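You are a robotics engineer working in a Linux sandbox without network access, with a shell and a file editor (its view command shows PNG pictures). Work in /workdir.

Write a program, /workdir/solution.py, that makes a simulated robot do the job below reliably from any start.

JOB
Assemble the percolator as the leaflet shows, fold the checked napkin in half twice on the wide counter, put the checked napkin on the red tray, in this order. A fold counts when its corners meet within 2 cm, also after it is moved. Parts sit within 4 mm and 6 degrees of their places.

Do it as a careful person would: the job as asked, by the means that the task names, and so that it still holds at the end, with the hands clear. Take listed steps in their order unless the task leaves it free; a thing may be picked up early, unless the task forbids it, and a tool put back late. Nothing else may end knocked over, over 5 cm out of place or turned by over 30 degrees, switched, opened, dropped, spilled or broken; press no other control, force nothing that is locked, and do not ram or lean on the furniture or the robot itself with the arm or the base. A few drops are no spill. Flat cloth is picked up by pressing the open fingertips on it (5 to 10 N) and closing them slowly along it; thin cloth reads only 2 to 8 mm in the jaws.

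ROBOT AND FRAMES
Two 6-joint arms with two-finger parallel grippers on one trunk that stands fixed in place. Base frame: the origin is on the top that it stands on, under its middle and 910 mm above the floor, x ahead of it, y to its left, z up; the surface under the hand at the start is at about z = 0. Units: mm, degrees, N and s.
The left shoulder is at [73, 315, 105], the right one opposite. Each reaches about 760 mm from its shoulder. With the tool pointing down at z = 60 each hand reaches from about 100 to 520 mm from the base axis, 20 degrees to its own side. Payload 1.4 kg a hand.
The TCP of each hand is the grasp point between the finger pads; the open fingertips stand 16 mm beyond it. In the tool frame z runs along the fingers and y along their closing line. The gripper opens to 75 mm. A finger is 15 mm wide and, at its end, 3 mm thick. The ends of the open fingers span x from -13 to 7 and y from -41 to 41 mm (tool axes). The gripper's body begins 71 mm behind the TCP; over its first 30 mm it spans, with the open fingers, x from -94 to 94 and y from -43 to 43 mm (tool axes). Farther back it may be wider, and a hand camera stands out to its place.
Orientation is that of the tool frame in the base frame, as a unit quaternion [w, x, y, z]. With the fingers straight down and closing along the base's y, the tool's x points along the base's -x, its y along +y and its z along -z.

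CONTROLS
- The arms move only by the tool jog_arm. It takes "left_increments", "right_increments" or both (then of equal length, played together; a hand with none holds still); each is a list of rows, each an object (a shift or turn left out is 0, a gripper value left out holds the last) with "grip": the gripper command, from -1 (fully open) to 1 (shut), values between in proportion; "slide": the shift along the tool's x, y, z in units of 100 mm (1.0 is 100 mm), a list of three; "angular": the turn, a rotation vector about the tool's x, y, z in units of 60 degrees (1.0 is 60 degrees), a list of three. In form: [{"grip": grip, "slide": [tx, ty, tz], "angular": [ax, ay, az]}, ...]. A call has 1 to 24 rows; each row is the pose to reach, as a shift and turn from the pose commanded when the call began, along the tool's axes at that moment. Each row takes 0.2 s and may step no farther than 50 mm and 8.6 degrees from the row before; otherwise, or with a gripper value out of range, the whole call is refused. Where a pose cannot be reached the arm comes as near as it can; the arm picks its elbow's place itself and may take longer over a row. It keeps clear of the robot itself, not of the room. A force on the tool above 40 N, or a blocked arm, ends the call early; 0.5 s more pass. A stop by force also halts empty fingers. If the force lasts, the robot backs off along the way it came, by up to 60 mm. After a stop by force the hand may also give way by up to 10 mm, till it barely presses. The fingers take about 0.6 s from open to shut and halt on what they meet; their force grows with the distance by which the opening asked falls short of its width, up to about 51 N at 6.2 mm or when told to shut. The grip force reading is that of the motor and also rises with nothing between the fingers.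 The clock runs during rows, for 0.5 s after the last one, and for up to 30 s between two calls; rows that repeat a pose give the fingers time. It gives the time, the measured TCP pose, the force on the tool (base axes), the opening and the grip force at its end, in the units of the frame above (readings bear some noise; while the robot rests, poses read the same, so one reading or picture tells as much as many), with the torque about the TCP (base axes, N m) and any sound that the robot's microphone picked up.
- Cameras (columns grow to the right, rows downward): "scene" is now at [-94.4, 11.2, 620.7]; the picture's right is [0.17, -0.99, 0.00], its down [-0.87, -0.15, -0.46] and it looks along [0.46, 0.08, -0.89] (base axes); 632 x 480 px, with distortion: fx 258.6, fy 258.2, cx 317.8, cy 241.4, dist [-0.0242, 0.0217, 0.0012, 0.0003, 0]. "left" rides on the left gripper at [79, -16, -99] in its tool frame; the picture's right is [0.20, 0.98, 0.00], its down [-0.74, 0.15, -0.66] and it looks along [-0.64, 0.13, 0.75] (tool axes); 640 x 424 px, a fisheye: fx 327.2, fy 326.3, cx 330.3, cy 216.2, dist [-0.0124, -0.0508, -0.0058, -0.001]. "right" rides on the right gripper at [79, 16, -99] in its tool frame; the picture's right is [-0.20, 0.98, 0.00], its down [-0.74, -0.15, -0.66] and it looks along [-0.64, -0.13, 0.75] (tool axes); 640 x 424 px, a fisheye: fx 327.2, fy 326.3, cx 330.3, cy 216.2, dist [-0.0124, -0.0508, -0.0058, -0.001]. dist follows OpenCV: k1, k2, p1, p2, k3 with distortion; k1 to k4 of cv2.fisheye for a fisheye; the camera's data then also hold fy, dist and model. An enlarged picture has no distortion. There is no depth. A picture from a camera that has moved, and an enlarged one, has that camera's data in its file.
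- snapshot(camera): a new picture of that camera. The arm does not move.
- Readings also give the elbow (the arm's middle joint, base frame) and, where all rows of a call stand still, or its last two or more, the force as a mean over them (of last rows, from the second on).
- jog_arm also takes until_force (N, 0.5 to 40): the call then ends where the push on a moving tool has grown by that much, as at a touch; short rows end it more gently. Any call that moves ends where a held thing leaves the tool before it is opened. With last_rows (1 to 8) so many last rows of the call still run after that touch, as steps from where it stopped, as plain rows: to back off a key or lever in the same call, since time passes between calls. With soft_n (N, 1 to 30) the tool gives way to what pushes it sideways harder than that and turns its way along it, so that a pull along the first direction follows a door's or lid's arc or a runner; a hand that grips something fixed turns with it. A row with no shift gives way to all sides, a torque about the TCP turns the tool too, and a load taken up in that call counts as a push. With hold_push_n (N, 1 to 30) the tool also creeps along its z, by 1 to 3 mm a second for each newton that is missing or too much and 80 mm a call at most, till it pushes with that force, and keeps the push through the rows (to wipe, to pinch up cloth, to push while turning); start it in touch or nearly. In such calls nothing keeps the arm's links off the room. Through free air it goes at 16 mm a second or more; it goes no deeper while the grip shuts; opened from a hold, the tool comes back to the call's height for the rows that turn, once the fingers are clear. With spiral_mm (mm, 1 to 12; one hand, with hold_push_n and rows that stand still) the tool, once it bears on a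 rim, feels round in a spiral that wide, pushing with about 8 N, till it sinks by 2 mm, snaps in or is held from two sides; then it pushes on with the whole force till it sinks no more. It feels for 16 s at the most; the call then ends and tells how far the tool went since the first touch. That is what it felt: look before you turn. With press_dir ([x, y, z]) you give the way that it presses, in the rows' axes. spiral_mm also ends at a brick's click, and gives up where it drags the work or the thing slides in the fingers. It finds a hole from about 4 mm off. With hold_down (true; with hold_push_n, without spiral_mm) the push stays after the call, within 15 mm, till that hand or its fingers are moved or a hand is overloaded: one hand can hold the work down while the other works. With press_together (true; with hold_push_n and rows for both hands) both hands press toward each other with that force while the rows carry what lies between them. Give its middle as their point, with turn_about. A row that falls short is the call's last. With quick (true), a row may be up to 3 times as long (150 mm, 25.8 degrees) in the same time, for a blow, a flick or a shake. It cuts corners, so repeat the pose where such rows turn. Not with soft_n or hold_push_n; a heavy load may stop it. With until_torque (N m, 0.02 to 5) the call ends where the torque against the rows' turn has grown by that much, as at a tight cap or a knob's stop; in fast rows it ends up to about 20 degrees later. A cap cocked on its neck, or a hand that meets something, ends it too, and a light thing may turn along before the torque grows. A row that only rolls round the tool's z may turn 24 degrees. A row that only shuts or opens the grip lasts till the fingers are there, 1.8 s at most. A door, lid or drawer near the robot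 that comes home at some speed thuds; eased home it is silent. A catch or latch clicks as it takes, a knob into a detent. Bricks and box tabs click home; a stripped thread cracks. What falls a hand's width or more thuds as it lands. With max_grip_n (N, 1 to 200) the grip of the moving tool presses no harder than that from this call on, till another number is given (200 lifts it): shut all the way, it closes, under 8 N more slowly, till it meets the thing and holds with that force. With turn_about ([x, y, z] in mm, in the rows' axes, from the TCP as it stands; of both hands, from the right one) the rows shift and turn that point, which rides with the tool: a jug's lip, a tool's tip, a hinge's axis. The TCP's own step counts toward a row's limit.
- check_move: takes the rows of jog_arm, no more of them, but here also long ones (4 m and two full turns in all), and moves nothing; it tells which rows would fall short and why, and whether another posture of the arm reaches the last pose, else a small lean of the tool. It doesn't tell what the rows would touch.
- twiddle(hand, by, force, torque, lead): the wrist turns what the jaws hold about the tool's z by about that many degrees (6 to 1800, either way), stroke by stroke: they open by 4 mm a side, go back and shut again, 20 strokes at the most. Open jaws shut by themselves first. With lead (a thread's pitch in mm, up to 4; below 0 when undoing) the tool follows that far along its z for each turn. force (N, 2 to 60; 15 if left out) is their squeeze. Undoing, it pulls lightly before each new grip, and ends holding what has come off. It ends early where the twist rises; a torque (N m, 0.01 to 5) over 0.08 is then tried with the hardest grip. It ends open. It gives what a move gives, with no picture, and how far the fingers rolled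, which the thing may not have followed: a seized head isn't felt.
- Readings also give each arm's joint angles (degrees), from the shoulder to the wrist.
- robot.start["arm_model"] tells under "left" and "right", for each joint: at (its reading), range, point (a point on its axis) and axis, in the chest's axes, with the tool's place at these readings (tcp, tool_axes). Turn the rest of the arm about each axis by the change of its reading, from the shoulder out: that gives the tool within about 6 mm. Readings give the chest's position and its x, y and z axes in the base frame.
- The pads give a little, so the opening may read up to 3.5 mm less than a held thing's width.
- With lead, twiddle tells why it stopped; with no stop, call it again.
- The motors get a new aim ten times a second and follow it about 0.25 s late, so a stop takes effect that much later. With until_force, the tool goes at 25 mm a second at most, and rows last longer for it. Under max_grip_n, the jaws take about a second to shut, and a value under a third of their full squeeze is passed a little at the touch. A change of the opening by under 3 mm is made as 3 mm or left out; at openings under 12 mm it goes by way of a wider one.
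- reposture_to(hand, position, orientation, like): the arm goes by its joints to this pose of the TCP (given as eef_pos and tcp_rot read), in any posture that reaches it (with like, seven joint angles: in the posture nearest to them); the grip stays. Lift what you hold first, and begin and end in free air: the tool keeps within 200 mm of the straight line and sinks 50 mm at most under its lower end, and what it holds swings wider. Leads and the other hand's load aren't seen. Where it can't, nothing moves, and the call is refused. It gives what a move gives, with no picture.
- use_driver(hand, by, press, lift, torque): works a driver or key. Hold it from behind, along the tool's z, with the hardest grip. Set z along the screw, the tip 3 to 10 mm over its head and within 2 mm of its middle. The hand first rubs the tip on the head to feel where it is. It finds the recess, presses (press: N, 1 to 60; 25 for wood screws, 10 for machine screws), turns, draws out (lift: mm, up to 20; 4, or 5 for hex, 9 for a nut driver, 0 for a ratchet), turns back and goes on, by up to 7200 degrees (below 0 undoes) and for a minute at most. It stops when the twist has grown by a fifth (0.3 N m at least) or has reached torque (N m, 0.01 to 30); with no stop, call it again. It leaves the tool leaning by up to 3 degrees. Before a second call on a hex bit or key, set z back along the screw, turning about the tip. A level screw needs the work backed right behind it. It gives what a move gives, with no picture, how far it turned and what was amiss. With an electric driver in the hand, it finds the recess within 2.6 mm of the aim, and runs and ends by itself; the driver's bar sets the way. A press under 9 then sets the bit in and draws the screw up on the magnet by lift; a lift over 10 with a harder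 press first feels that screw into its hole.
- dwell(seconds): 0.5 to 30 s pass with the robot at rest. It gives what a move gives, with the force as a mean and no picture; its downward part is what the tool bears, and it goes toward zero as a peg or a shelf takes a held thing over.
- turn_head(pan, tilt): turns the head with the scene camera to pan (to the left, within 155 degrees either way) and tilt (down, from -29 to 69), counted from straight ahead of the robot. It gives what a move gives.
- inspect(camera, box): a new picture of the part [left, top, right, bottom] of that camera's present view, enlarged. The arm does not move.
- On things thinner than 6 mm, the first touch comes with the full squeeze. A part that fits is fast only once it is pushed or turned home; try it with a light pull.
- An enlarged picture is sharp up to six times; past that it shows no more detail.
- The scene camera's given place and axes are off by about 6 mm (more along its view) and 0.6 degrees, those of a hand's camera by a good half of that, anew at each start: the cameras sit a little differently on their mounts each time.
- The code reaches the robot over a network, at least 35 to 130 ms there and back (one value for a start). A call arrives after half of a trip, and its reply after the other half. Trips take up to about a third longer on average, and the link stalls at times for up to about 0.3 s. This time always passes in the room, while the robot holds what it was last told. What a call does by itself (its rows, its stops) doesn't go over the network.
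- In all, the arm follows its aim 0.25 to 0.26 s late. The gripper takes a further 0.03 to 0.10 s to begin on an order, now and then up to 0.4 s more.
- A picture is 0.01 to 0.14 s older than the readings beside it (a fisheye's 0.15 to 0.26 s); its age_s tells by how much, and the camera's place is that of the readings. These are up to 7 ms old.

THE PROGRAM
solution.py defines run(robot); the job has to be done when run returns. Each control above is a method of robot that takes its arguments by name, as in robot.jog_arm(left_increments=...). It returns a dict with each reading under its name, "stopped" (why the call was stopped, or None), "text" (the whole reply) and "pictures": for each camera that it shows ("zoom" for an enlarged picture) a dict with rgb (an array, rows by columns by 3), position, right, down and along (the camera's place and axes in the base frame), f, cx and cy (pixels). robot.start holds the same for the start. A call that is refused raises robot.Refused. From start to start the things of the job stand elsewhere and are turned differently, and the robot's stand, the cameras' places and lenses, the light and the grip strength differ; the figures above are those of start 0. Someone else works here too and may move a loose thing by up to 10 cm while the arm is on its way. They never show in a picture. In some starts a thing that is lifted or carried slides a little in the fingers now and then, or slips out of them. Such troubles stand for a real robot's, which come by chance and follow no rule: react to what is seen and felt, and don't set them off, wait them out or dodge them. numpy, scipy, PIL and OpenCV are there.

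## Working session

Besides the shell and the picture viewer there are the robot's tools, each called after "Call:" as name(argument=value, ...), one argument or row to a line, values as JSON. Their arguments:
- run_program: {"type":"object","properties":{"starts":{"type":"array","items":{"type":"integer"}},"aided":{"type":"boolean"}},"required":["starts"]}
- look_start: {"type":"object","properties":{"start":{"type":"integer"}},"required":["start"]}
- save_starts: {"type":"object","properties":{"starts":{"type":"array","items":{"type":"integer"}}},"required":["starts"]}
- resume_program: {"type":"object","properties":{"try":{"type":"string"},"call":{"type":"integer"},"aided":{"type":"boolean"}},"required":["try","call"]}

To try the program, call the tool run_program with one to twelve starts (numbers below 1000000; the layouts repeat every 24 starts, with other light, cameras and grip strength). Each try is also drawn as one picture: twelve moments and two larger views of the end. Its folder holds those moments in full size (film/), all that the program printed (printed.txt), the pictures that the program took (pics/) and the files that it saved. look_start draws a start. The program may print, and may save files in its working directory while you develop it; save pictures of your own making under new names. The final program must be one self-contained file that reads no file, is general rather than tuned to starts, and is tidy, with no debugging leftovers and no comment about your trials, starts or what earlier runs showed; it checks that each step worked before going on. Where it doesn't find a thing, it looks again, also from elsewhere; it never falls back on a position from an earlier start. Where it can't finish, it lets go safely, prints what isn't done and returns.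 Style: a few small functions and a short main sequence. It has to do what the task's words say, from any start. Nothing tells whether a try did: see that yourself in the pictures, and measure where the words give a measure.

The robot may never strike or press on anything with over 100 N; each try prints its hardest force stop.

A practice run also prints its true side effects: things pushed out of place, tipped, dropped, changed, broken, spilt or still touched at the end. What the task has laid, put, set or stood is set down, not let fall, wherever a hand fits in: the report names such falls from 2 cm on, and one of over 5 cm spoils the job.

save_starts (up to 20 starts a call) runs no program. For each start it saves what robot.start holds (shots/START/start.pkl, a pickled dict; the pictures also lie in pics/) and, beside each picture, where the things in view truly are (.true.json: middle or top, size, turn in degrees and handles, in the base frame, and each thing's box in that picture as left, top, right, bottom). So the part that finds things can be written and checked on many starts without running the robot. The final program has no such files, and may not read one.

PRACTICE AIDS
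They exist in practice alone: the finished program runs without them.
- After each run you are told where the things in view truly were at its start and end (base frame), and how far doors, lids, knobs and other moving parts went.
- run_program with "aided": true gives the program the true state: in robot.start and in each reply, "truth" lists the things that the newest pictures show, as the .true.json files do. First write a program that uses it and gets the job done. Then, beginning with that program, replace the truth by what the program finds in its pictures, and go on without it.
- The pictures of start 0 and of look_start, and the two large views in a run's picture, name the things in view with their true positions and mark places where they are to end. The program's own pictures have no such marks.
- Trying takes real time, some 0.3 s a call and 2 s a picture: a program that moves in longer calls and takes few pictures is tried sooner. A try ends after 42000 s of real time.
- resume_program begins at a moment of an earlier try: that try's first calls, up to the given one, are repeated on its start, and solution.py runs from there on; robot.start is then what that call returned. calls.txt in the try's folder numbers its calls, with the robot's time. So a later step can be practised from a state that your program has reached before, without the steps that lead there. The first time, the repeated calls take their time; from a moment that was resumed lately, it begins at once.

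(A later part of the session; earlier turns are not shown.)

```bash
cd /workdir && cat dev/src/f_folding.py
```

```text
# ---------------------------------------------------------------- handling the napkin

PRESS = 9  # the force of the fingertips on the cloth
LEVEL = -1  # the tilt at which both fingers bear about alike once they press
RIDGE = 50  # the opening with which the middle of the napkin is pinched
BEYOND = {'left': 1.5, 'right': -0.5}  # how far past the middle that is; the lower layer's corner is to stay uncovered
LANDING = 275  # x of the fingertips when they have laid a fold down
ON_CLOTH = lattice(range(-30, 11, 5), [LEVEL], [0])
IN_AIR = lattice(range(-30, 51, 5), range(-10, 61, 10), [0])
AT_CORNER = {'left': lattice((25, 35), [-8.2], (40, 50)), 'right': lattice([0], [-6.6], [-31])}
BITE, SCRAPE = {'left': 38, 'right': 46}, 10  # the opening and the force with which a corner is scraped up
ASIDE = {'left': 6, 'right': -3.5}  # how far left of the corner that begins, as a leaning hand creeps to the right
DRAG = {'left': 3, 'right': 7}  # how far the open hand goes at least before it shuts
LYING = np.array([172, 159])  # how long the lying half looks on its right and left side when the corners will meet
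UNROLL = 18  # how far a corner unrolls from the jaws when they open
LIFT = 130  # how high the corners are held while the crease forms
SIDE = 343  # of the open napkin
AMPLE = 22  # room for a hand


def slanted(arm, p, forward, lean, tilt, swing):
    """The pose with the tips at p that closes along `forward` turned by the swing, tilts that way and leans inward."""
    yaw = heading(forward) + swing
    return tilted(tips_at(p, yaw - 90 * arm.sign, lean), towards(yaw), tilt)


def upper_side(T):
    """The way from the lower finger of a tilted hand to the upper one."""
    return T[:3, 1] * np.sign(T[2, 1])


def plan_hands(points, forward, wishes, stances, posts):
    """For both hands, the stances (lean, tilt, skew) nearest to the wished ones that leave them room; and that room."""
    rooms, bodies, costs = [], [], []
    for arm, p in points.items():
        room, body = zip(*(arm.clearance(slanted(arm, p, forward, *stance), posts) for stance in stances))
        rooms.append(np.array(room))
        bodies.append(np.array(body))
        costs.append(np.sum(((stances - wishes[arm]) / [20, 15, 12]) ** 2, 1) + 0.5 * np.maximum(15 - rooms[-1], 0))
    a, b = bodies[0][:, None, :, None], bodies[1][:, None]
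    apart = np.min(norm(a[..., :3] - b[..., :3]) - a[..., 3] - b[..., 3], (2, 3))
    i, j = np.unravel_index(np.argmin(costs[0][:, None] + costs[1] + 0.5 * np.maximum(30 - apart, 0)), apart.shape)
    return dict(zip(points, stances[[i, j]])), min(rooms[0][i], rooms[1][j], apart[i, j])


def roomiest(arm, poses, posts):
    """The room that the hand has in the best of the poses, earlier ones preferred, and the index of that one."""
    best = (-np.inf, 0)
    for i, T in enumerate(poses):
        if best[0] < AMPLE - i:
            best = max(best, (min(arm.clearance(T, posts)[0], AMPLE) - i, i))
    return best


def motion(centre, move, angle):
    """A level motion that turns things about the centre and shifts them."""
    return rigid(about_z(angle), centre + move) @ rigid(p=-centre)


def oblong_room(poses, half, posts):
    """The room between the posts and an oblong with these half sides at the poses (x, y, heading)."""
    room = np.inf
    for place, radius, _ in posts:
        d = (place[0] - poses[..., 0] + 1j * (place[1] - poses[..., 1])) * np.exp(-1j * np.radians(poses[..., 2]))
        dx, dy = np.abs(d.real) - half[0], np.abs(d.imag) - half[1]
        room = np.minimum(room, np.hypot(np.maximum(dx, 0), np.maximum(dy, 0)) + np.minimum(np.maximum(dx, dy), 0) - radius)
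    return room


class Napkin:
    """Where the napkin lies, and the ways of sliding it."""

    def __init__(self, rig):
        self.rig = rig
        self.posts = self.seen = self.rim = self.corners = None

    def look(self, near=None):
        """Find the napkin, on the counter's right part or near a given place."""
        self.seen = overview(self.rig, COUNTER if near is None else plane(near - 200, near + 200, 1, 2))
        self.rim = silhouette(self.seen)
        self.corners = corners_of(self.seen, self.rim)
        self.C = report(self)  # dbg
        if near is not None and norm(self.middle - near) > 70:
            self.look(self.middle)

    def survey(self, near=None):
        """Begin a step with the hands clear, and with a new look at the napkin and at what stands round it."""
        self.rig.withdraw()
        self.look(near)
        self.posts, self.rig.on_cloth = obstacles(self.rig), True

    @property
    def folds(self):
        """How often the napkin is folded, by its size."""
        errors = np.abs(np.sort(self.sides) - SIDE / np.array([[1, 1], [2, 1], [2, 2]])).max(1)
        if errors.min() > 55:
            raise Trouble('the napkin does not lie flat and square')
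        return errors.argmin()

    @property
    def middle(self):
        return self.corners.mean(0)

    @property
    def forward(self):
        near_left, near_right, far_right, far_left = self.corners
        return unit(far_left - near_left + far_right - near_right)

    @property
    def sides(self):
        """The napkin's lengths away from the robot and across."""
        edges = norm(self.corners - np.roll(self.corners, 1, 0))
        return np.array([edges[::2].mean(), edges[1::2].mean()])

    @property
    def barriers(self):
        """The posts that the lying napkin can run into."""
        bases = [(arm.base + [0, y, 0], 50 - abs(y) / 4, 0) for arm in self.rig.arms for y in (-65, 0, 65)]
        return self.posts[:1] + self.posts[-3:] + bases

    def edge(self, p, way):
        """The point where the napkin ends, going that way from p."""
        offsets = self.rim - p
        reach = offsets[np.abs(offsets @ np.cross(way, UP)) < 25] @ way
        return p + way * np.median(reach[reach > 0])

    def check(self, arms, sigma):
        if not all(calibrate(arm, self.seen, sigma) for arm in arms):
            raise Trouble('the napkin is not where it was seen')

    def approach(self, arm, p, yaws, motions, width, force):
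        """Press the open fingers on the cloth at p, in the pose that leaves the hand most room during the motions."""
        rig, poses = self.rig, [tips_at(p, yaw, lean) for yaw in yaws for lean in (0, -15, 15, -30, 30)]
        rooms = [min(arm.clearance(M @ T, self.posts)[0] for M in [np.eye(4), rigid(p=UP * 30), *motions]) for T in poses]
        best = np.argmax(np.minimum(rooms, 20) - [60 * T[2, 2] - 0.02 * arm.solve(T)[1] for T in poses])
        say('  approach', arm.side, p[:2], yaws[best // 5], best % 5, rooms[best])  # dbg
        if rooms[best] < -10:
            raise Trouble('there is no room for the hand')
        rig.go({arm: arm.swing(arm.raised(poses[best], 210))}, width=width)
        rig.go({arm: arm.raised(poses[best], 110)})
        self.check([arm], 3)
        rig.go({arm: arm.raised(poses[best], 55)}, step=25)
        rig.settle({arm: shift(poses[best], UP * 22)}, 2, step=25)
        rig.touch(arm, p[2] + 1, force, 10)

    def slide(self, arm, p, motions, yaws=np.arange(0, 360, 15)):
        """Press on the cloth at p and take it through the motions; its layers keep their places on each other."""
        self.approach(arm, p, yaws, motions[::-3], 75, PRESS)
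        arm.log = []  # dbg
        first = arm.pose
        for M in [*motions, motions[-1]]:
            self.rig.level([arm], PRESS)
            step = motion(arm.tip, (apply(M @ first, TIP) - arm.tip) * FLAT, np.degrees(gap(arm.pose, M @ first)[5]))
            self.rig.go({arm: step @ arm.pose}, 12, 5, hold_push_n=PRESS, press_dir=downward(arm), hold_down=True)
        say('  slid', (gap(first, arm.pose) * [1, 1, 1, 57, 57, 57])[[0, 1, 5]].round(), len(arm.log))  # dbg
        self.rig.go({arm: shift(arm.pose, UP * 45)}, step=15)
        self.rig.rise(arm, 200)

    def arrange(self, half, hands, places, cost):
        """Slide the napkin to a place (x, y, heading) of low cost where each hand has room in one of its poses on it."""
        def worth(place):
            T = rigid(about_z(place[2]), place * FLAT)
            room = min(oblong_room(place, half, self.barriers) + 20, AMPLE)
            for arm, poses in hands.items():
                room = min(room, roomiest(arm, T @ poses, self.posts)[0]) if room > -20 else room
            return room - cost(place)

        goal = max(places, key=worth)
        for margin in (8, 12, 16, 24, 32):
            length, width = self.sides
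            now = at_height(self.middle, heading(self.forward) + 90 * (length < 0.75 * width))
            say('arr', *now.round().astype(int), round(worth(now)), '>', *goal.astype(int), round(worth(goal)))  # dbg
            if worth(now) > worth(goal) - margin:
                return
            change = goal - now + UP * 5 * np.clip((goal - now)[2] / 3, -1, 1)
            motions = [motion(self.middle, step * FLAT, step[2]) for step in np.linspace(0, change, int(norm(change) / 11) + 3)[1:]]
            self.slide(self.rig.right, self.middle, motions, now[2] + (np.arange(0, 360, 30) if half[0] == half[1] else np.array([90, 270, 290])))
            self.look()
        raise Trouble('the napkin does not slide to where there is room')


class Folding:
    """Folds the napkin by pinching it up along its middle with both hands and laying it down doubled."""

    def __init__(self, napkin):
        self.rig, self.napkin = napkin.rig, napkin

    def grips(self):
        """The points near the middle of the left and right edge at which the hands pinch."""
        napkin = self.napkin
        near_left, near_right, far_right, far_left = napkin.corners
        across = unit(2 * unit(near_left - near_right + far_left - far_right) + np.cross(UP, napkin.forward))
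        return {arm: napkin.edge(napkin.middle + napkin.forward * BEYOND[arm.side], across * arm.sign) - across * arm.sign * 16 for arm in self.rig.arms}

    def route(self, grips, forward, stances, steps):
        """The hands' poses at each step (ahead, height, tilt) from the grip points, each planned from the one before."""
        paths = {arm: [] for arm in grips}
        for ahead, height, tilts in steps:
            points = {arm: p + forward * ahead + UP * height for arm, p in grips.items()}
            wishes = {arm: (stances[arm][0], tilt, 0) for arm, tilt in zip(grips, np.broadcast_to(tilts, 2))}
            stances, room = plan_hands(points, forward, wishes, IN_AIR, self.napkin.posts)
            if room < 8: say('  tight', ahead, height, *stances.values(), room)  # dbg
            for arm in grips:
                paths[arm].append(slanted(arm, points[arm], forward, *stances[arm]))
        return paths

    def descend(self, grips, stances):
        """Bring the open hands just over the grip points, checking on the way that they see the napkin where it was."""
        rig, forward = self.rig, self.napkin.forward
        paths = self.route(grips, forward, stances, [(0, 80, 0), (0, 130, 0), (0, 240, 30)])
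        low = {arm: slanted(arm, grips[arm], forward, *stances[arm]) for arm in grips}
        rig.go({arm: arm.swing(path[2]) for arm, path in paths.items()}, width=75)
        rig.go({arm: path[1] for arm, path in paths.items()})
        for arm in grips:
            if not arm.mount.any():
                arm.find_mount()
        self.napkin.check(grips, 0.5)
        rig.go({arm: [paths[arm][0], shift(low[arm], UP * 30)] for arm in grips}, step=25, width=RIDGE)
        self.napkin.check(grips, 0.5)
        rig.settle({arm: shift(T, UP * 10) for arm, T in low.items()}, 1.2, step=25)

    def pinch(self):
        """Press the fingertips on the cloth, gather a ridge between them, shut them on it, and raise it."""
        rig, arms = self.rig, self.rig.arms
        span, parted = rig.left.tip - rig.right.tip, 0
        gathered(self.napkin, 0)  # dbg
        for arm in arms:
            arm.log = []  # dbg
            rig.touch(arm, 0, PRESS, 8, hold_down=True)
        for width in (RIDGE - 10, RIDGE - 20):
            rig.level(arms, PRESS)
            gathered(self.napkin, 1)  # dbg
            crept = np.clip(norm(span) - norm(rig.left.tip - rig.right.tip), 0, 10)  # the soft wrists give as they press
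            parted += crept
            apart = {arm: inv(arm.pose) @ shift(arm.pose, unit(span) * arm.sign * crept) for arm in arms}
            rig.jog({arm: [jog_row(apart[arm], width + more) for more in (10, 5, 0, 0)] for arm in arms},
                    hold_push_n=PRESS, press_dir=downward(*arms), hold_down=True)
        gathered(self.napkin, 1)  # dbg
        for arm in arms:
            rig.push(arm, 1, 10)
        while not rig.jog(dict.fromkeys(arms, [jog_row(np.eye(4), 0)] * 3)):
            pass
        gathered(self.napkin, 1); say('pinch', *[arm.width for arm in arms])  # dbg
        rig.go({arm: shift(arm.pose, UP * 45 + unit(span) * arm.sign * (3 - parted)) for arm in arms}, step=15)
        gathered(self.napkin, 2)  # dbg
        if min(arm.width for arm in arms) < 1:
            raise Trouble('the fingers catch no cloth')

    def touch_down(self):
        """Feel for the lying cloth, as the hands' heights are not known well where they lay it down."""
        for arm in self.rig.arms:
            self.rig.touch(arm, 3, 2, 6)

    def let_go(self, forward, stances):
        """Raise the upper fingers of the tilted hands off the cloth, and draw the lower ones out from under it."""
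        rig = self.rig
        opened = {arm: shift(arm.pose, 18 * upper_side(arm.pose)) for arm in rig.arms}
        rig.go(opened, step=8, width=38)
        close(rig.right, 'e')  # dbg
        clear = {arm: apply(T, TIP) - 25 * unit(T[:3, 2] * FLAT) for arm, T in opened.items()}
        rig.go(self.route(clear, forward, stances, [(0, 10, 45), (-10, 30, 45), (20, 145, 45)]), step=15)

    def landing(self):
        """The place between the pot and the microwave where a fold is laid down."""
        pot, (wall, radius, _) = self.napkin.posts[0][0], self.napkin.posts[-1]
        return np.array([LANDING, min((pot[1] - 44 + wall[1] + radius) / 2, -150), 0])

    def first_fold(self):
        """Pinch the napkin up along its middle till both halves hang, and lay it down doubled."""
        rig, napkin, hang = self.rig, self.napkin, SIDE / 2 - 10
        now = at_height(napkin.middle, heading(napkin.forward))
        hands = {arm: [slanted(arm, about_z(-now[2]) @ (p - napkin.middle), towards(0), lean, LEVEL, 0) for lean in (-10, 0, -25, 10)]
                 for arm, p in self.grips().items()}
        napkin.arrange((175, 175), hands, now + lattice(range(-150, 1, 15), range(-120, 61, 15), [0]),
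                       lambda place: 0.06 * norm(place - now))
        keep(rig)  # dbg
        grips, forward = self.grips(), napkin.forward
        stances, room = plan_hands(grips, forward, dict.fromkeys(grips, (0, LEVEL, 0)), ON_CLOTH, napkin.posts)
        say('stances', *stances.values(), room)  # dbg
        self.descend(grips, stances)
        self.pinch()
        grips = {arm: p + np.cross(UP, forward) * arm.sign * 4 for arm, p in grips.items()}
        rig.go(self.route(grips, forward, stances, [(0, 70, 0), (0, 110, 10), (0, hang + 20, 30)]), step=15)
        half = norm(np.subtract(*grips.values())) / 2
        hang_log(rig, 'h')  # dbg
        ends = {arm: self.landing() + [0, arm.sign * half, 0] for arm in grips}
        steps = [(hang + 45, hang + 20, 40), (hang + 25, hang, 40), (hang - 20, hang - 20, 40), (hang - 60, hang - 52, 40), (10, 20, 45), (0, 13, 45)]
        paths = self.route(ends, towards(0), stances, steps)
        rig.go({arm: path[0] for arm, path in paths.items()}, step=15)
        hang_log(rig, 'i')  # dbg
        rig.go({arm: path[1:] for arm, path in paths.items()}, step=15)
        hang_log(rig, 'j')  # dbg
        self.touch_down()
        rig.settle({arm: shift(path[-1], [0, -4 * arm.sign, 0]) for arm, path in paths.items()}, 2.5, step=10)
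        hang_log(rig, 'k'); say('hang', *LOG); LOG.clear()  # dbg
        self.let_go(towards(0), stances)

    def second_fold(self):
        """Turn the doubled napkin lengthwise, take its far corners, draw it out a little, and lay them on the near ones."""
        rig, napkin, arms = self.rig, self.napkin, self.rig.arms[::-1]
        hands = {arm: [slanted(arm, [160, arm.sign * 75, 0], towards(0), *stance) for stance in AT_CORNER[arm.side]] for arm in arms}
        napkin.arrange((175, 88), hands, lattice((280, 295, 310), range(-260, -110, 10), (0, 8, 16, 24)),
                       lambda place: norm((place - self.landing() - [20, 25, 0]) * [0.3, 0.05, 0.4]))
        keep(rig)  # dbg
        corners = [Corner(napkin, arm, place) for arm, place in zip(arms, napkin.corners[2:])]
        grips = {corner.arm: corner.take() for corner in corners}
        rel(napkin, 'held', rig.right.tip, rig.left.tip); keep(rig, 'held', napkin.corners, napkin.C, napkin.posts, FIRST, list(grips.values()))  # dbg
        Flip(self, grips, corners[0].inset).run()

    def fold(self, number):
        """Make the first or the second fold, unless it is there already, and check it."""
        self.napkin.survey()
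        if self.napkin.folds < number:
            (self.first_fold, self.second_fold)[self.napkin.folds]()
            self.napkin.look()
        if self.napkin.folds < number:
            raise Trouble('the fold has not formed')


class Flip:
    """Turns the far half over by its held corners. Where the crease forms decides whether the corners meet."""

    def __init__(self, folding, grips, inset):
        self.folding, self.rig, self.grips, self.inset = folding, folding.rig, grips, inset
        self.forward, self.stances = folding.napkin.forward, dict.fromkeys(grips, (30, 0, 0))
        self.corner = folding.napkin.corners[1] + self.forward * 130  # the loose corner of the lying half
        self.span = self.trail = None  # between the hands; how far the right one is ahead of that corner and left of it
        self.slack = np.array([-6.0, -2.0])  # by how much the right and the left hand keep inside the usual arc

    def look(self, within):
        """Follow the lying half by its near corners, and tell where the crease's ends are if they show."""
        middle = self.corner + about_z(45) @ self.forward * 120
        view = self.rig.scene(middle[0] + np.array([-150, 130]), middle[1] + np.array([-150, 150]))
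        seen = layers(view, plane(middle - 180, middle + 180, 1, 1))
        rim, ways = silhouette(seen, 0.03), [about_z(angle) @ self.forward for angle in (-145, 135, -40, 40)]
        corner, other, *crease = (p if stands_free(seen, p := outermost(rim, way), way) else p * np.nan for way in ways)
        if norm(corner - self.corner) < within:
            self.corner = corner
        if abs(norm(other - corner) - 165) < 12:
            self.forward = towards(heading(other - corner) - 93)
        warp(self, view, crease, self.excess(crease))  # dbg
        return crease

    def excess(self, crease):
        """How much too long the lying half is on the right and on the left; a hidden end is taken to be like the other."""
        sides = crease - self.corner
        excess = sides @ (unit(sides[0]) if np.isfinite(sides).all() else self.forward) - LYING
        known = np.abs(excess) < 45
        return np.where(known, excess, excess[known].sum())

    def follow(self, within):
        """Look, and keep to the line on which the cloth trails, as a pull to the side would turn the lying half."""
        self.look(within)
        self.trail = (self.rig.right.tip - self.corner) @ np.c_[self.forward, np.cross(UP, self.forward)]

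    def lead(self, steps):
        """Take the held corners through the steps (ahead of the lying corner, height, tilt)."""
        left, paths = np.cross(UP, self.forward), {arm: [] for arm in self.grips}
        skew = self.trail[1] / self.trail[0] - self.inset / 135
        for step in steps:
            inward = unit(self.forward * (SIDE / 2 - step[0]) - UP * (step[1] - 15)) * min((step[1] - 15) / 50, 1)
            ends = self.corner + left * (self.inset + skew * step[0]) + [0 * UP, left * self.span + UP * 8] + np.outer(self.slack, inward)
            for arm, path in self.folding.route(dict(zip(paths, ends)), self.forward, self.stances, [step]).items():
                paths[arm] += path
        self.rig.go(paths, step=12)
        self.rig.settle({arm: path[-1] for arm, path in paths.items()}, 3, step=12)

    def taut_span(self):
        """Part the hands till the cloth between them tugs at the resting one."""
        left, right = self.rig.arms
        way = unit(left.tip - right.tip)
        for step in range(14):
            rest = right.tip
            self.rig.go({left: shift(left.pose, way * 5)})
            LOG.append(f'{(left.tip - right.tip) @ way:.0f}' + f'+{(right.tip - rest) @ way:.1f}' * int(abs((right.tip - rest) @ way) > 0.25))  # dbg
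            if step and (right.tip - rest) @ way > 0.7:
                break
        return norm(left.tip - right.tip)

    def draw_out(self):
        """Drag the napkin forward by its raised end. How it trails tells more of how far in from its side it is held."""
        closer = {arm: p - np.cross(UP, self.forward) * (arm.sign * 6 + 14) for arm, p in self.grips.items()}
        closer[self.rig.left] += self.forward * 10 + UP * 12  # the folded edge would kink too far out if it sagged
        self.rig.go(self.folding.route(closer, self.forward, self.stances, [(5, 60, 20), (30, 100, 30), (75, LIFT - 4, 40)]), step=12)
        self.span = self.taut_span() - 11
        say('span', *LOG[:1], *LOG[-3:]); LOG.clear()  # dbg
        self.follow(100)
        self.inset += np.clip((self.trail[1] - self.span) / 6 + 24, 2, 15)

    def turn_over(self):
        """Bring the corners together. Tell the excess, and how far a flap that is too short has dragged the lying half."""
        end = UNROLL + (self.span - 115) / 8
        self.lead([(160, LIFT, 30)])
        self.follow(50)
        self.lead([(113, 99, 30), (74, 65, 40)])
        self.lead([(43, 34, 40), (end, 15, (20, 40))])
        return self.excess(self.look(35)), (self.rig.right.tip - self.corner) @ self.forward - end

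    def let_go(self):
        """One hand after the other opens a little and combs its corner out."""
        rig = self.rig
        for arm in rig.arms:
            rig.go({arm: shift(arm.pose, 9 * upper_side(arm.pose))}, step=4, width=20)
            points = {other: other.tip + np.cross(UP, self.forward) * other.sign * 28 for other in rig.arms}
            rig.go({arm: self.folding.route(points, self.forward, self.stances, [(-35, 0, 30), (-38, 35, 30)])[arm]}, step=10)
            where(rig, self.forward, 'p', arm)  # dbg
        rig.go(self.folding.route({arm: arm.tip for arm in rig.arms}, self.forward, self.stances, [(30, 120, 45)]), step=15)

    def run(self):
        self.draw_out()
        ahead = np.clip(self.trail[0], 225, 255)
        for attempt in range(3):
            excess, dragged = self.turn_over()
            if attempt == 2 or dragged < 10 + 3 * attempt and max(-excess[0], abs(excess[1] - excess[0]) / 2) < 18:
                break
            self.lead([(75, 65, 30), (160, LIFT - 10, 30)])
            self.slack = self.slack - np.clip(excess * 0.3 + dragged * 0.4, -6, 8)
            self.lead([(230, LIFT - 10, 30), (ahead + 10 + self.slack[0], LIFT, 40)])
            self.follow(70)
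        self.rig.go(self.folding.route({arm: arm.tip for arm in self.grips}, self.forward, self.stances, [(0, 0, 40)]))
        rig = self.rig; hand(rig.right, 'd'); hand(rig.left, 'd'); say('lay', *LOG); rel(self.folding.napkin, 'down', rig.right.tip); keep(rig, 'down', self.forward)  # dbg
        self.let_go()


class Corner:
    """A far corner of the doubled napkin, and the hand that takes it."""

    def __init__(self, napkin, arm, place):
        self.rig, self.napkin, self.arm, self.place = napkin.rig, napkin, arm, place
        self.bite, stances = BITE[arm.side], AT_CORNER[arm.side]
        room, best = roomiest(arm, [slanted(arm, place - napkin.forward * 12, napkin.forward, *stance) for stance in stances], napkin.posts)
        if room < 0:
            raise Trouble('there is no room for the hand')
        self.stance = stances[best]
        self.out = about_z(self.stance[2]) @ napkin.forward
        self.inset = None  # how far in from the napkin's side the right hand holds it

    def pose(self, distance, z):
        """The hand's pose at the height z, with the open outer finger that far beyond the corner."""
        p = self.place + self.out * (distance - self.bite / 2) + np.cross(UP, self.out) * ASIDE[self.arm.side]
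        return self.arm.raised(slanted(self.arm, p, self.napkin.forward, *self.stance), z)

    @property
    def slope(self):
        """The tilt that the hand really has; it nears zero as the inner finger comes down on the cloth."""
        closing = self.arm.pose[:3, 1]
        return np.degrees(np.arcsin(closing[2] * np.sign(closing @ self.out)))

    def locate(self):
        """Find the counter's height and the corner's place from close by."""
        rig, arm = self.rig, self.arm
        above = self.pose(15, 45)
        rig.go({arm: shift(above, -15 * above[:3, 0] * FLAT)}, step=10, width=self.bite)
        self.place = corner_seen(arm, self.place, self.out, 50)
        rig.settle({arm: self.pose(15, 18)}, 3, step=15)
        rig.touch(arm, 0, 4, 8)
        with suppress(Trouble):
            self.place = corner_seen(arm, self.place, self.out, 40)
        if rig.robot.truth and arm is rig.right: FIRST.setdefault('map', (self.place - nap(rig)[0][0]) * FLAT)  # dbg
        rig.go({arm: shift(arm.pose, UP * 25)}, step=10)
        return self.place

    def drag(self, distances, widths):
        arm = self.arm
        rows = [jog_row(inv(arm.pose) @ shift(arm.pose, -self.out * d), width) for d, width in zip(distances, widths)]
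        self.rig.jog({arm: rows}, hold_push_n=SCRAPE, press_dir=downward(arm), hold_down=True)

    def scrape(self):
        """Sweep the corner into the jaws. The soft wrist, bent by the drag, keeps the outer finger under both layers."""
        rig, arm = self.rig, self.arm
        rig.settle({arm: self.pose(5, 8)}, step=10)
        rig.push(arm, SCRAPE, 6, hold_down=True)
        start = arm.tip
        self.log = [round((start - self.place) @ self.out + self.bite / 2), round((start - self.place) @ np.cross(UP, self.out))]; note = lambda: self.log.append((round(10 * self.slope), round((start - arm.tip) @ self.out), round((arm.tip - self.place) @ np.cross(UP, self.out))))  # dbg
        for _ in range(10):
            if (start - arm.tip) @ self.out < (DRAG[arm.side] if self.slope > -3.7 else 14):
                self.drag((3, 6, 9), [None] * 3)
        note(); close(arm, 'a' if arm is rig.right else 'A')  # dbg
        self.drag(np.arange(1, 7) * 1.5, self.bite - np.arange(1, 7) * 4)
        note(); close(arm, 'b' if arm is rig.right else 'B')  # dbg
        rig.jaws(arm, 0, 0)

    def depth(self, seen):
        """How far in from the side the lifted corner is held; the cloth's edge then falls back less beside the jaws."""
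        ahead, aside = np.moveaxis((seen.grid - self.arm.tip) @ np.c_[self.out, np.cross(UP, self.out) * self.arm.sign], -1, 0)
        near, far = (np.mean(seen.counter[(np.abs(ahead) < 50) & (np.abs(aside - y) < 9)]) for y in (-2, 50))
        return np.clip(26 - 63 * (far - near), -4, 22)

    def is_held(self):
        """Lift the corner and look whether a layer has stayed behind."""
        rig, arm = self.rig, self.arm
        rig.go({arm: shift(arm.pose, UP * 35 + self.out * 20)}, step=10)
        rig.go({arm: self.pose(-35, 50)}, step=10)
        seen = layers(arm.look(), plane(arm.tip - 110, arm.tip + 110, 1, 1))
        cleared = (self.place - outermost(silhouette(seen, 0.015), self.out)) @ self.out
        self.inset = self.depth(seen)
        say('scrape', arm.side[0], str(self.log).replace(' ', ''), arm.width, round(cleared), f'in{self.inset:.0f}' * (arm is rig.right), ints(in_tool(self.napkin)) * (arm is rig.right)); close(arm, 'c' if arm is rig.right else 'C')  # dbg
        return arm.width > 1.3 and cleared > (23 if arm is rig.left else 32)

    def take(self):
        """Get hold of the corner with all its layers, lean the hand out of the other's way, and tell where it is."""
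        rig, arm = self.rig, self.arm
        rig.go({arm: arm.swing(self.pose(15, 220))}, width=self.bite)
        rig.go({arm: self.pose(15, 120)})
        calibrate(arm, self.napkin.seen, 2)
        home = self.locate()
        for _ in range(5):
            self.scrape()
            if self.is_held():
                self.place, self.stance = home, (30, 0, self.stance[2] / 2)
                rig.go({arm: self.pose(self.bite / 2 - 40, 20)}, step=10)
                return home - self.out * 40
            rig.go({arm: self.pose(-11, 8)}, step=8)
            self.stance = self.stance * [1, 0, 1] + [0, max(self.stance[1], -6.5), 0]
            self.locate()
        raise Trouble('the fingers do not catch the corner')
```

```bash
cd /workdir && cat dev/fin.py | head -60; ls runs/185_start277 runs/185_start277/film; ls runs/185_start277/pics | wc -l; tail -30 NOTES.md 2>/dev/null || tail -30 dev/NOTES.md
```

```text
runs/185_start277:
calls.txt
film
film.png
pics
printed.txt
solution.py

runs/185_start277/film:
00_0s.png
01_36s.png
02_61s.png
03_97s.png
04_126s.png
05_177s.png
06_225s.png
07_313s.png
08_389s.png
09_535s.png
10_626s.png
11_707s.png
206
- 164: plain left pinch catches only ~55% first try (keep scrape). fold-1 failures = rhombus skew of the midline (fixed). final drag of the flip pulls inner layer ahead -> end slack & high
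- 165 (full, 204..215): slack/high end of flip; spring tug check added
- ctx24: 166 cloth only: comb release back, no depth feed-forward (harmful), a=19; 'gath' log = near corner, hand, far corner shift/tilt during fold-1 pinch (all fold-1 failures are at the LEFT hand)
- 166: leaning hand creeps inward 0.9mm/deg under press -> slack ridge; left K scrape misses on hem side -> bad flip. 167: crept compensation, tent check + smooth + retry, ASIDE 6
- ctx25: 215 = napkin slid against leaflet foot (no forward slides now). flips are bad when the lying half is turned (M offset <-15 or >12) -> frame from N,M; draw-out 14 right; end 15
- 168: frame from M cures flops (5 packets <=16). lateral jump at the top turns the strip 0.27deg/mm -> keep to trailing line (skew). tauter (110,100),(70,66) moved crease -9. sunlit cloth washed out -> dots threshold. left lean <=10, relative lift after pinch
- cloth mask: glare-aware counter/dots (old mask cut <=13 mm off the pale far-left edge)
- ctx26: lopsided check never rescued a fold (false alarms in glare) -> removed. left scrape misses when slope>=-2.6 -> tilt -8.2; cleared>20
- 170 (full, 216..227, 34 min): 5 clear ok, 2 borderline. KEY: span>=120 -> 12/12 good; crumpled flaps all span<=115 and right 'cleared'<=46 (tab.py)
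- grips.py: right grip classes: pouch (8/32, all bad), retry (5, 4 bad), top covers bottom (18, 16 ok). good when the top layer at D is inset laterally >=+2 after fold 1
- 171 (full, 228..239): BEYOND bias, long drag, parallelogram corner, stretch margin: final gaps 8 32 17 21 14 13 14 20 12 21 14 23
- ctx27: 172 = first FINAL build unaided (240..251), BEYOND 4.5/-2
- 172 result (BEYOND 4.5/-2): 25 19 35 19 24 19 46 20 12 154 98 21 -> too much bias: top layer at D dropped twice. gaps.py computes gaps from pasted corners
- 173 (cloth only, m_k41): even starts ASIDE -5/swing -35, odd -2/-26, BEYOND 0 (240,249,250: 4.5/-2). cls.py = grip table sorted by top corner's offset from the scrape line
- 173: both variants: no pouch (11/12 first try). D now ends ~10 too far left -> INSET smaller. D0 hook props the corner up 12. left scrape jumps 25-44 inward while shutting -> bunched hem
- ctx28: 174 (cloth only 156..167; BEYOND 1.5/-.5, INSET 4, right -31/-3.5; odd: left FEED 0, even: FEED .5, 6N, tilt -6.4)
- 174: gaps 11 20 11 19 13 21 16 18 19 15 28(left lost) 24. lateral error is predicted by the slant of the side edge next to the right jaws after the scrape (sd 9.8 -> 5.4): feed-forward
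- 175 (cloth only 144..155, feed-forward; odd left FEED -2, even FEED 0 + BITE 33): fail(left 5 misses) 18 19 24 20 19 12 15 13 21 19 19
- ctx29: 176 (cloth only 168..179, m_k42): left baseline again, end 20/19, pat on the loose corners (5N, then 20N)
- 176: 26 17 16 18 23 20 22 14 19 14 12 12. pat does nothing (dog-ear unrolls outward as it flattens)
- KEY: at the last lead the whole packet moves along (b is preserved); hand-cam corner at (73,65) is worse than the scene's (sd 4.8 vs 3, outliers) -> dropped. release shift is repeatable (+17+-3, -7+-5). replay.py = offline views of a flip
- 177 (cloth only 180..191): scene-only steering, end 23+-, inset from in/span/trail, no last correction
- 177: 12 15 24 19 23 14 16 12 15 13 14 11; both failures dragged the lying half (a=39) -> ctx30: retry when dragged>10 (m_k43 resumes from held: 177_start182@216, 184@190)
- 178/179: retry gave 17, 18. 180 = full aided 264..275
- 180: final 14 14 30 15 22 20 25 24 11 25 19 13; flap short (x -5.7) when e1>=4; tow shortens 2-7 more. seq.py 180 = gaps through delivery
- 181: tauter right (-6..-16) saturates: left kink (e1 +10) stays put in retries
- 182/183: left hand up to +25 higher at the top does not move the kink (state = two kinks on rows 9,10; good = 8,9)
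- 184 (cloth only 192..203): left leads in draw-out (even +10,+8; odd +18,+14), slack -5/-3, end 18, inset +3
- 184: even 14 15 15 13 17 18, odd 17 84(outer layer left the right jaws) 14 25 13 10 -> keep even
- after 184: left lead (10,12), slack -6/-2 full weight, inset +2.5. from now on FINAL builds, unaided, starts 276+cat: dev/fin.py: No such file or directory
```

```bash
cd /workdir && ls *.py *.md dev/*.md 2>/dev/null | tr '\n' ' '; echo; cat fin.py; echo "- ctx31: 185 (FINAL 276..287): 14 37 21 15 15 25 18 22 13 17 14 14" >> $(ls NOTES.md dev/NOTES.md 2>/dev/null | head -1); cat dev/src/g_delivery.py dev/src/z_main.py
```

```text
NOTES.md cls.py crop.py ends.py f1.py f1pic.py fin.py flipm.py g2.py gaps.py grid.py grips.py last.py lft.py lk.py montage.py ov.py reg2.py reg3.py reg4.py reg5.py reg6.py reg7.py reg8.py reg9.py rel.py replay.py ridge.py seq.py sh.py solution.py st2.py sum.py tab.py tags.py tb.py tow.py 
import sys,glob,cv2,numpy as np,os,re
# fin.py "cols" size dirs : pictures of a final-build run. cols: D(corner before) H(held right) K(held left) T(top) U(turn) W(right cam mid lay) X(laid) Z(after fold) Y(end)
def g(im): return (255*(im/max(np.percentile(im,99),1)).clip(0,1)**.75).astype(np.uint8)
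def crop(im,S):
    hsv=im.astype(float); m=((hsv[...,1]<hsv[...,2]*1.08)&(hsv[...,1]<hsv[...,0]*1.15)).astype(np.uint8)
    return im
cols=sys.argv[1]; S=int(sys.argv[2]); rows=[]
for d in sys.argv[3:]:
    fs=sorted(glob.glob(d+'/pics/*.png')); s=''.join(os.path.basename(f).split('_')[1][0] for f in fs)
    m=list(re.finditer(r'z(r{4,})(l{4,})z(zrz)+zz',s))
    if not m: print(d,s[-50:]); continue
    m=m[-1]; ix={'D':m.start(1)+2,'H':m.end(1)-1,'K':m.end(2)-1,'T':m.end(2),'U':m.start(3),'W':m.start(3)+1,'X':m.start(3)+2,'Z':m.end()-1,'Y':len(fs)-1}
    ims=[]
    for c in cols:
        im=cv2.imread(fs[ix[c]]); h,w=im.shape[:2]
        im={'D':lambda:im[150:390,200:460],'H':lambda:im[140:380,190:450],'K':lambda:im[140:380,210:470],'W':lambda:im[:,90:550]}.get(c,lambda:im[h//8:h-h//8,w//6:w-w//6])()
        ims.append(cv2.resize(g(im),(S,S*12//13),interpolation=cv2.INTER_AREA))
    r=np.hstack(ims); cv2.putText(r,f'{d[14:]} r{len(m[1])-3} l{len(m[2])-3}',(2,14),0,.5,(0,255,255),2); rows.append(r)
n=max(1,1950//rows[0].shape[1]); rows+=[rows[0]*0]*(-len(rows)%n)
cv2.imwrite('pics/m.png',np.vstack([np.hstack(rows[i:i+n]) for i in range(0,len(rows),n)]))
# ---------------------------------------------------------------- the way to the tray

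HALF = 90  # half the side of the twice folded napkin
TOW = 108  # from its middle to where it is towed
POSES = np.stack(np.meshgrid(np.arange(100, 500, 10), np.arange(-300, 300, 10), np.arange(-30, 140, 6), indexing='ij'), -1)
STEPS = lattice(*[(-1, 0, 1)] * 3).astype(int)


def tightness(room):
    return 1 + (np.maximum(25 - room, 0) / 8) ** 2


def towed(poses, goal, share):
    """Where the napkin gets to from these poses (x, y, heading) on that share of a straight tow by its closed corner."""
    diagonal = np.exp(1j * np.radians(poses[..., 2] + 45))
    grip = poses[..., 0] + 1j * poses[..., 1] + TOW * diagonal
    way = np.exp(1j * np.angle(complex(*goal[:2]) - grip))
    length = share * (np.abs(complex(*goal[:2]) - grip) + TOW)
    skew = np.angle(diagonal / way)
    turn = 2 * np.arctan(np.tan(skew / 2) * np.exp(-length / 145)) - skew
    middle = grip + way * length - TOW * diagonal * np.exp(1j * turn)
    return np.stack([middle.real, middle.imag, poses[..., 2] + np.degrees(turn)], -1)


def tow_cost(poses, tray, posts, base):
    """How bad it is to tow the napkin from these poses on to the tray."""
    path = np.array([towed(poses, tray[:3, 3], share) for share in np.linspace(0, 1, 10)])
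    change, cramped = path[-1] - poses, 0
    for angle in np.radians([poses[..., 2] + 30, poses[..., 2] + 60]):
        finger = poses * FLAT + 115 * np.stack([np.cos(angle), np.sin(angle), 0 * angle], -1)
        cramped += np.maximum(185 - norm(finger - base), 0) + np.maximum(22 - off_tray(tray, finger), 0)
    effort = np.mean(tightness(oblong_room(path, (HALF, HALF), posts) + 10), 0)
    return effort * norm(change * FLAT) / 5 + (change[..., 2] / 8) ** 2 + (change[..., 2] / 18) ** 4 + 5 * cramped


def plan_lane(pose, tray, posts, base):
    """The poses (x, y, heading) through which the napkin slides to where it is best towed on to the tray."""
    square = lattice(*[np.linspace(-TRAY_HALF, TRAY_HALF, 9)] * 2, [0])
    rim = [(p, -10, 0) for p in apply(tray, square[np.abs(square).max(1) == TRAY_HALF])]
    costs, stop = tightness(oblong_room(POSES, (HALF, HALF), posts + rim)), tow_cost(POSES, tray, posts, base)
    to_go, lengths = stop, 0.5 * norm(STEPS)
    for _ in range(90):
        to_go = np.minimum(stop, costs + grey_erosion(to_go, structure=-lengths.reshape(3, 3, 3), mode='nearest'))
    index, path = np.unravel_index(norm(POSES - pose).argmin(), stop.shape), [pose]
    while to_go[index] < stop[index] - 4 * (len(path) == 1):
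        options = np.clip(index + STEPS, 0, np.array(stop.shape) - 1)
        index = tuple(options[np.argmin(to_go[tuple(options.T)] + lengths)])
        path.append(POSES[index])
    return uniform_filter1d(np.array(path + path[-1:] * 2, float), 5, axis=0, mode='nearest') if path[1:] else []


class Delivery:
    """Takes the folded napkin to the tray. It stays lying all the way, as its layers would slip if it hung."""

    def __init__(self, napkin):
        self.rig, self.napkin = napkin.rig, napkin
        self.heading, self.tray = 0, None  # the way that the second crease faces

    def follow(self, path):
        """Find the napkin after a move through these poses, and which of its sides is the second crease."""
        poses = np.array([self.pose, *path])[::-1]
        self.napkin.look(poses[0] * FLAT)
        distances = norm(poses * FLAT - self.napkin.middle)
        expected = poses[np.argmax(distances < distances.min() + 30), 2]
        self.heading = expected + (heading(self.napkin.forward) - expected + 45) % 90 - 45

    @property
    def pose(self):
        return at_height(self.napkin.middle, self.heading)

    @property
    def tip(self):
        """The place of the closed corner, which stands about 10 mm high."""
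        shown, eye = outermost(self.napkin.rim, towards(self.heading + 45)), self.rig.lens.eye
        return shown + (eye - shown) * FLAT * 10 / eye[2]

    def motions(self, poses):
        """The motions that take the napkin from where it lies to these poses (x, y, heading)."""
        return [motion(self.napkin.middle, change * FLAT, change[2]) for change in poses - self.pose]

    def stage(self):
        """Slide the napkin round the pot, till it lies before the tray."""
        rig, napkin = self.rig, self.napkin
        posts = napkin.barriers
        for _ in range(10):
            pose = self.pose
            path = plan_lane(pose, self.tray, posts, rig.left.base)
            if len(path) < 5:
                return
            arm = rig.right if pose[1] < -120 else rig.left
            reach = np.maximum(norm((path - pose) * FLAT) / 170, (path[:, 1] + 170) / 100 * (arm is rig.right))
            path = path[np.maximum.accumulate(reach) < 1]
            say('lane', pose.round(), path[-1].round(), oblong_room(path, (HALF, HALF), posts).min())  # dbg
            napkin.slide(arm, napkin.middle, self.motions(path))
            self.follow(path)
        raise Trouble('the napkin does not get to the tray')

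    def tow(self):
        """Squeeze the tip of the closed corner, where all layers hang together, and draw the napkin over the tray's rim."""
        rig, napkin, arm, way = self.rig, self.napkin, self.rig.left, towards(self.heading + 45)
        tip = at_height(self.tip, TRAY_FLOOR * (off_tray(self.tray, self.tip) < 0))
        path = [towed(self.pose, self.tray[:3, 3], share) for share in np.linspace(0.1, 1, 10)]
        motions = self.motions(path)
        keep(rig)  # dbg
        napkin.approach(arm, tip - way * 13, heading(way) + np.array([0, 180]), [shift(M, UP * 30) for M in motions[::3]], 54, 3)
        close(arm, 'g')  # dbg
        with suppress(Trouble):
            rows = [jog_row(np.eye(4), width) for width in range(52, 12, -4)]
            rig.jog({arm: rows}, hold_push_n=1, press_dir=downward(arm))
        rig.jaws(arm, 0, 0, 0)
        say('squeezed', arm.width); close(arm, 'g')  # dbg
        if arm.width < 1:
            raise Trouble('the fingers catch no cloth')
        held = arm.pose
        rig.go({arm: shift(held, UP * 40)}, step=10)
        rig.go({arm: [arm.raised(M @ held, 32) for M in motions]}, step=8)
        rig.go({arm: arm.raised(motions[-1] @ held, TRAY_FLOOR + 8)}, step=8)
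        close(arm, 'g')  # dbg
        rig.jaws(arm, 20, 40, 54)
        rig.rise(arm, 200)
        self.follow(path)

    def tidy(self):
        """Slide the napkin clear of the tray's rim."""
        napkin = self.napkin
        for _ in range(3):
            say('tidy', off_tray(self.tray, napkin.rim).max())  # dbg
            if off_tray(self.tray, napkin.rim).max() < -9:
                return
            goal = at_height(self.tray[:3, 3], self.heading + (heading(self.tray[:3, 0]) - self.heading + 45) % 90 - 45)
            path = np.linspace(self.pose, goal, 6)[1:]
            napkin.slide(self.rig.left, at_height(napkin.middle, TRAY_FLOOR), self.motions(path))
            self.follow(path)

    def run(self):
        napkin = self.napkin
        napkin.survey(napkin.middle)
        self.follow([])
        pic(napkin, 'z'); keep(self.rig)  # dbg
        self.tray = find_tray(self.rig.scene((110, 620), (90, 640), (0, 20)))
        if off_tray(self.tray, self.tip) > -35 and off_tray(self.tray, napkin.middle) > 0:
            self.stage()
        if off_tray(self.tray, napkin.middle) > -60:
            self.tow()
        self.tidy()
        pic(napkin, 'y')  # dbg
        if napkin.folds < 2 or off_tray(self.tray, napkin.rim).max() > 0:
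            raise Trouble('the napkin does not lie folded on the tray')


# ---------------------------------------------------------------- the job

def run(robot):
    rig = Rig(robot)
    rig = resume(robot) if robot.start['t'] > 1 else Rig(Log(robot))  # dbg
    assembly, napkin = Assembly(rig), Napkin(rig)
    folding, delivery = Folding(napkin), Delivery(napkin)
    steps = [('assemble the percolator', assembly.run),
             ('fold the napkin', lambda: attempt(folding.fold, 1, tries=4)),
             ('fold it again', lambda: attempt(folding.fold, 2, tries=4)),
             ('put it on the tray', lambda: attempt(delivery.run, tries=5))]
    steps = steps[robot.start['t'] > 1:]  # dbg
    try:
        while steps:
            steps[0][1]()
            steps.pop(0)
    except Trouble as trouble:
        QUIET[0] = 0; say('FAILED', trouble, *LOG)  # dbg
        print(f'Stopping, as {trouble}. Not done: {", ".join(name for name, _ in steps)}.')
        for way_out in (assembly.put_back, rig.withdraw, rig.park):
            with suppress(Trouble):
                way_out()
```

```bash
cd /workdir && python3 fin.py HTUXZY 320 runs/185_start277 runs/185_start278 runs/185_start281 runs/185_start283
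```

```text
runs/185_start277 zzzzrlrlrzzzzrzrrrrllllzzzzzzzzzzzzzzzrzlzlzlzlzlz
runs/185_start278 zzzzzzzzrzrlrlrzzzzrzrzrrrrllllzzzzzzzzzrzrzlzlzlz
runs/185_start281 zzzrzrlrlrzzzzrzrrrrrrrllllllllllzzzzzzzzzrzlzlzlz
runs/185_start283 zzzzzzzzzzzzrzrlrlrzzzzrzrrrrllllzzzzzzzzzrzlzlzlzTraceback (most recent call last):
  File "/workdir/fin.py", line 19, in <module>
    n=max(1,1950//rows[0].shape[1]); rows+=[rows[0]*0]*(-len(rows)%n)
                  ~~~~^^^
IndexError: list index out of range
```

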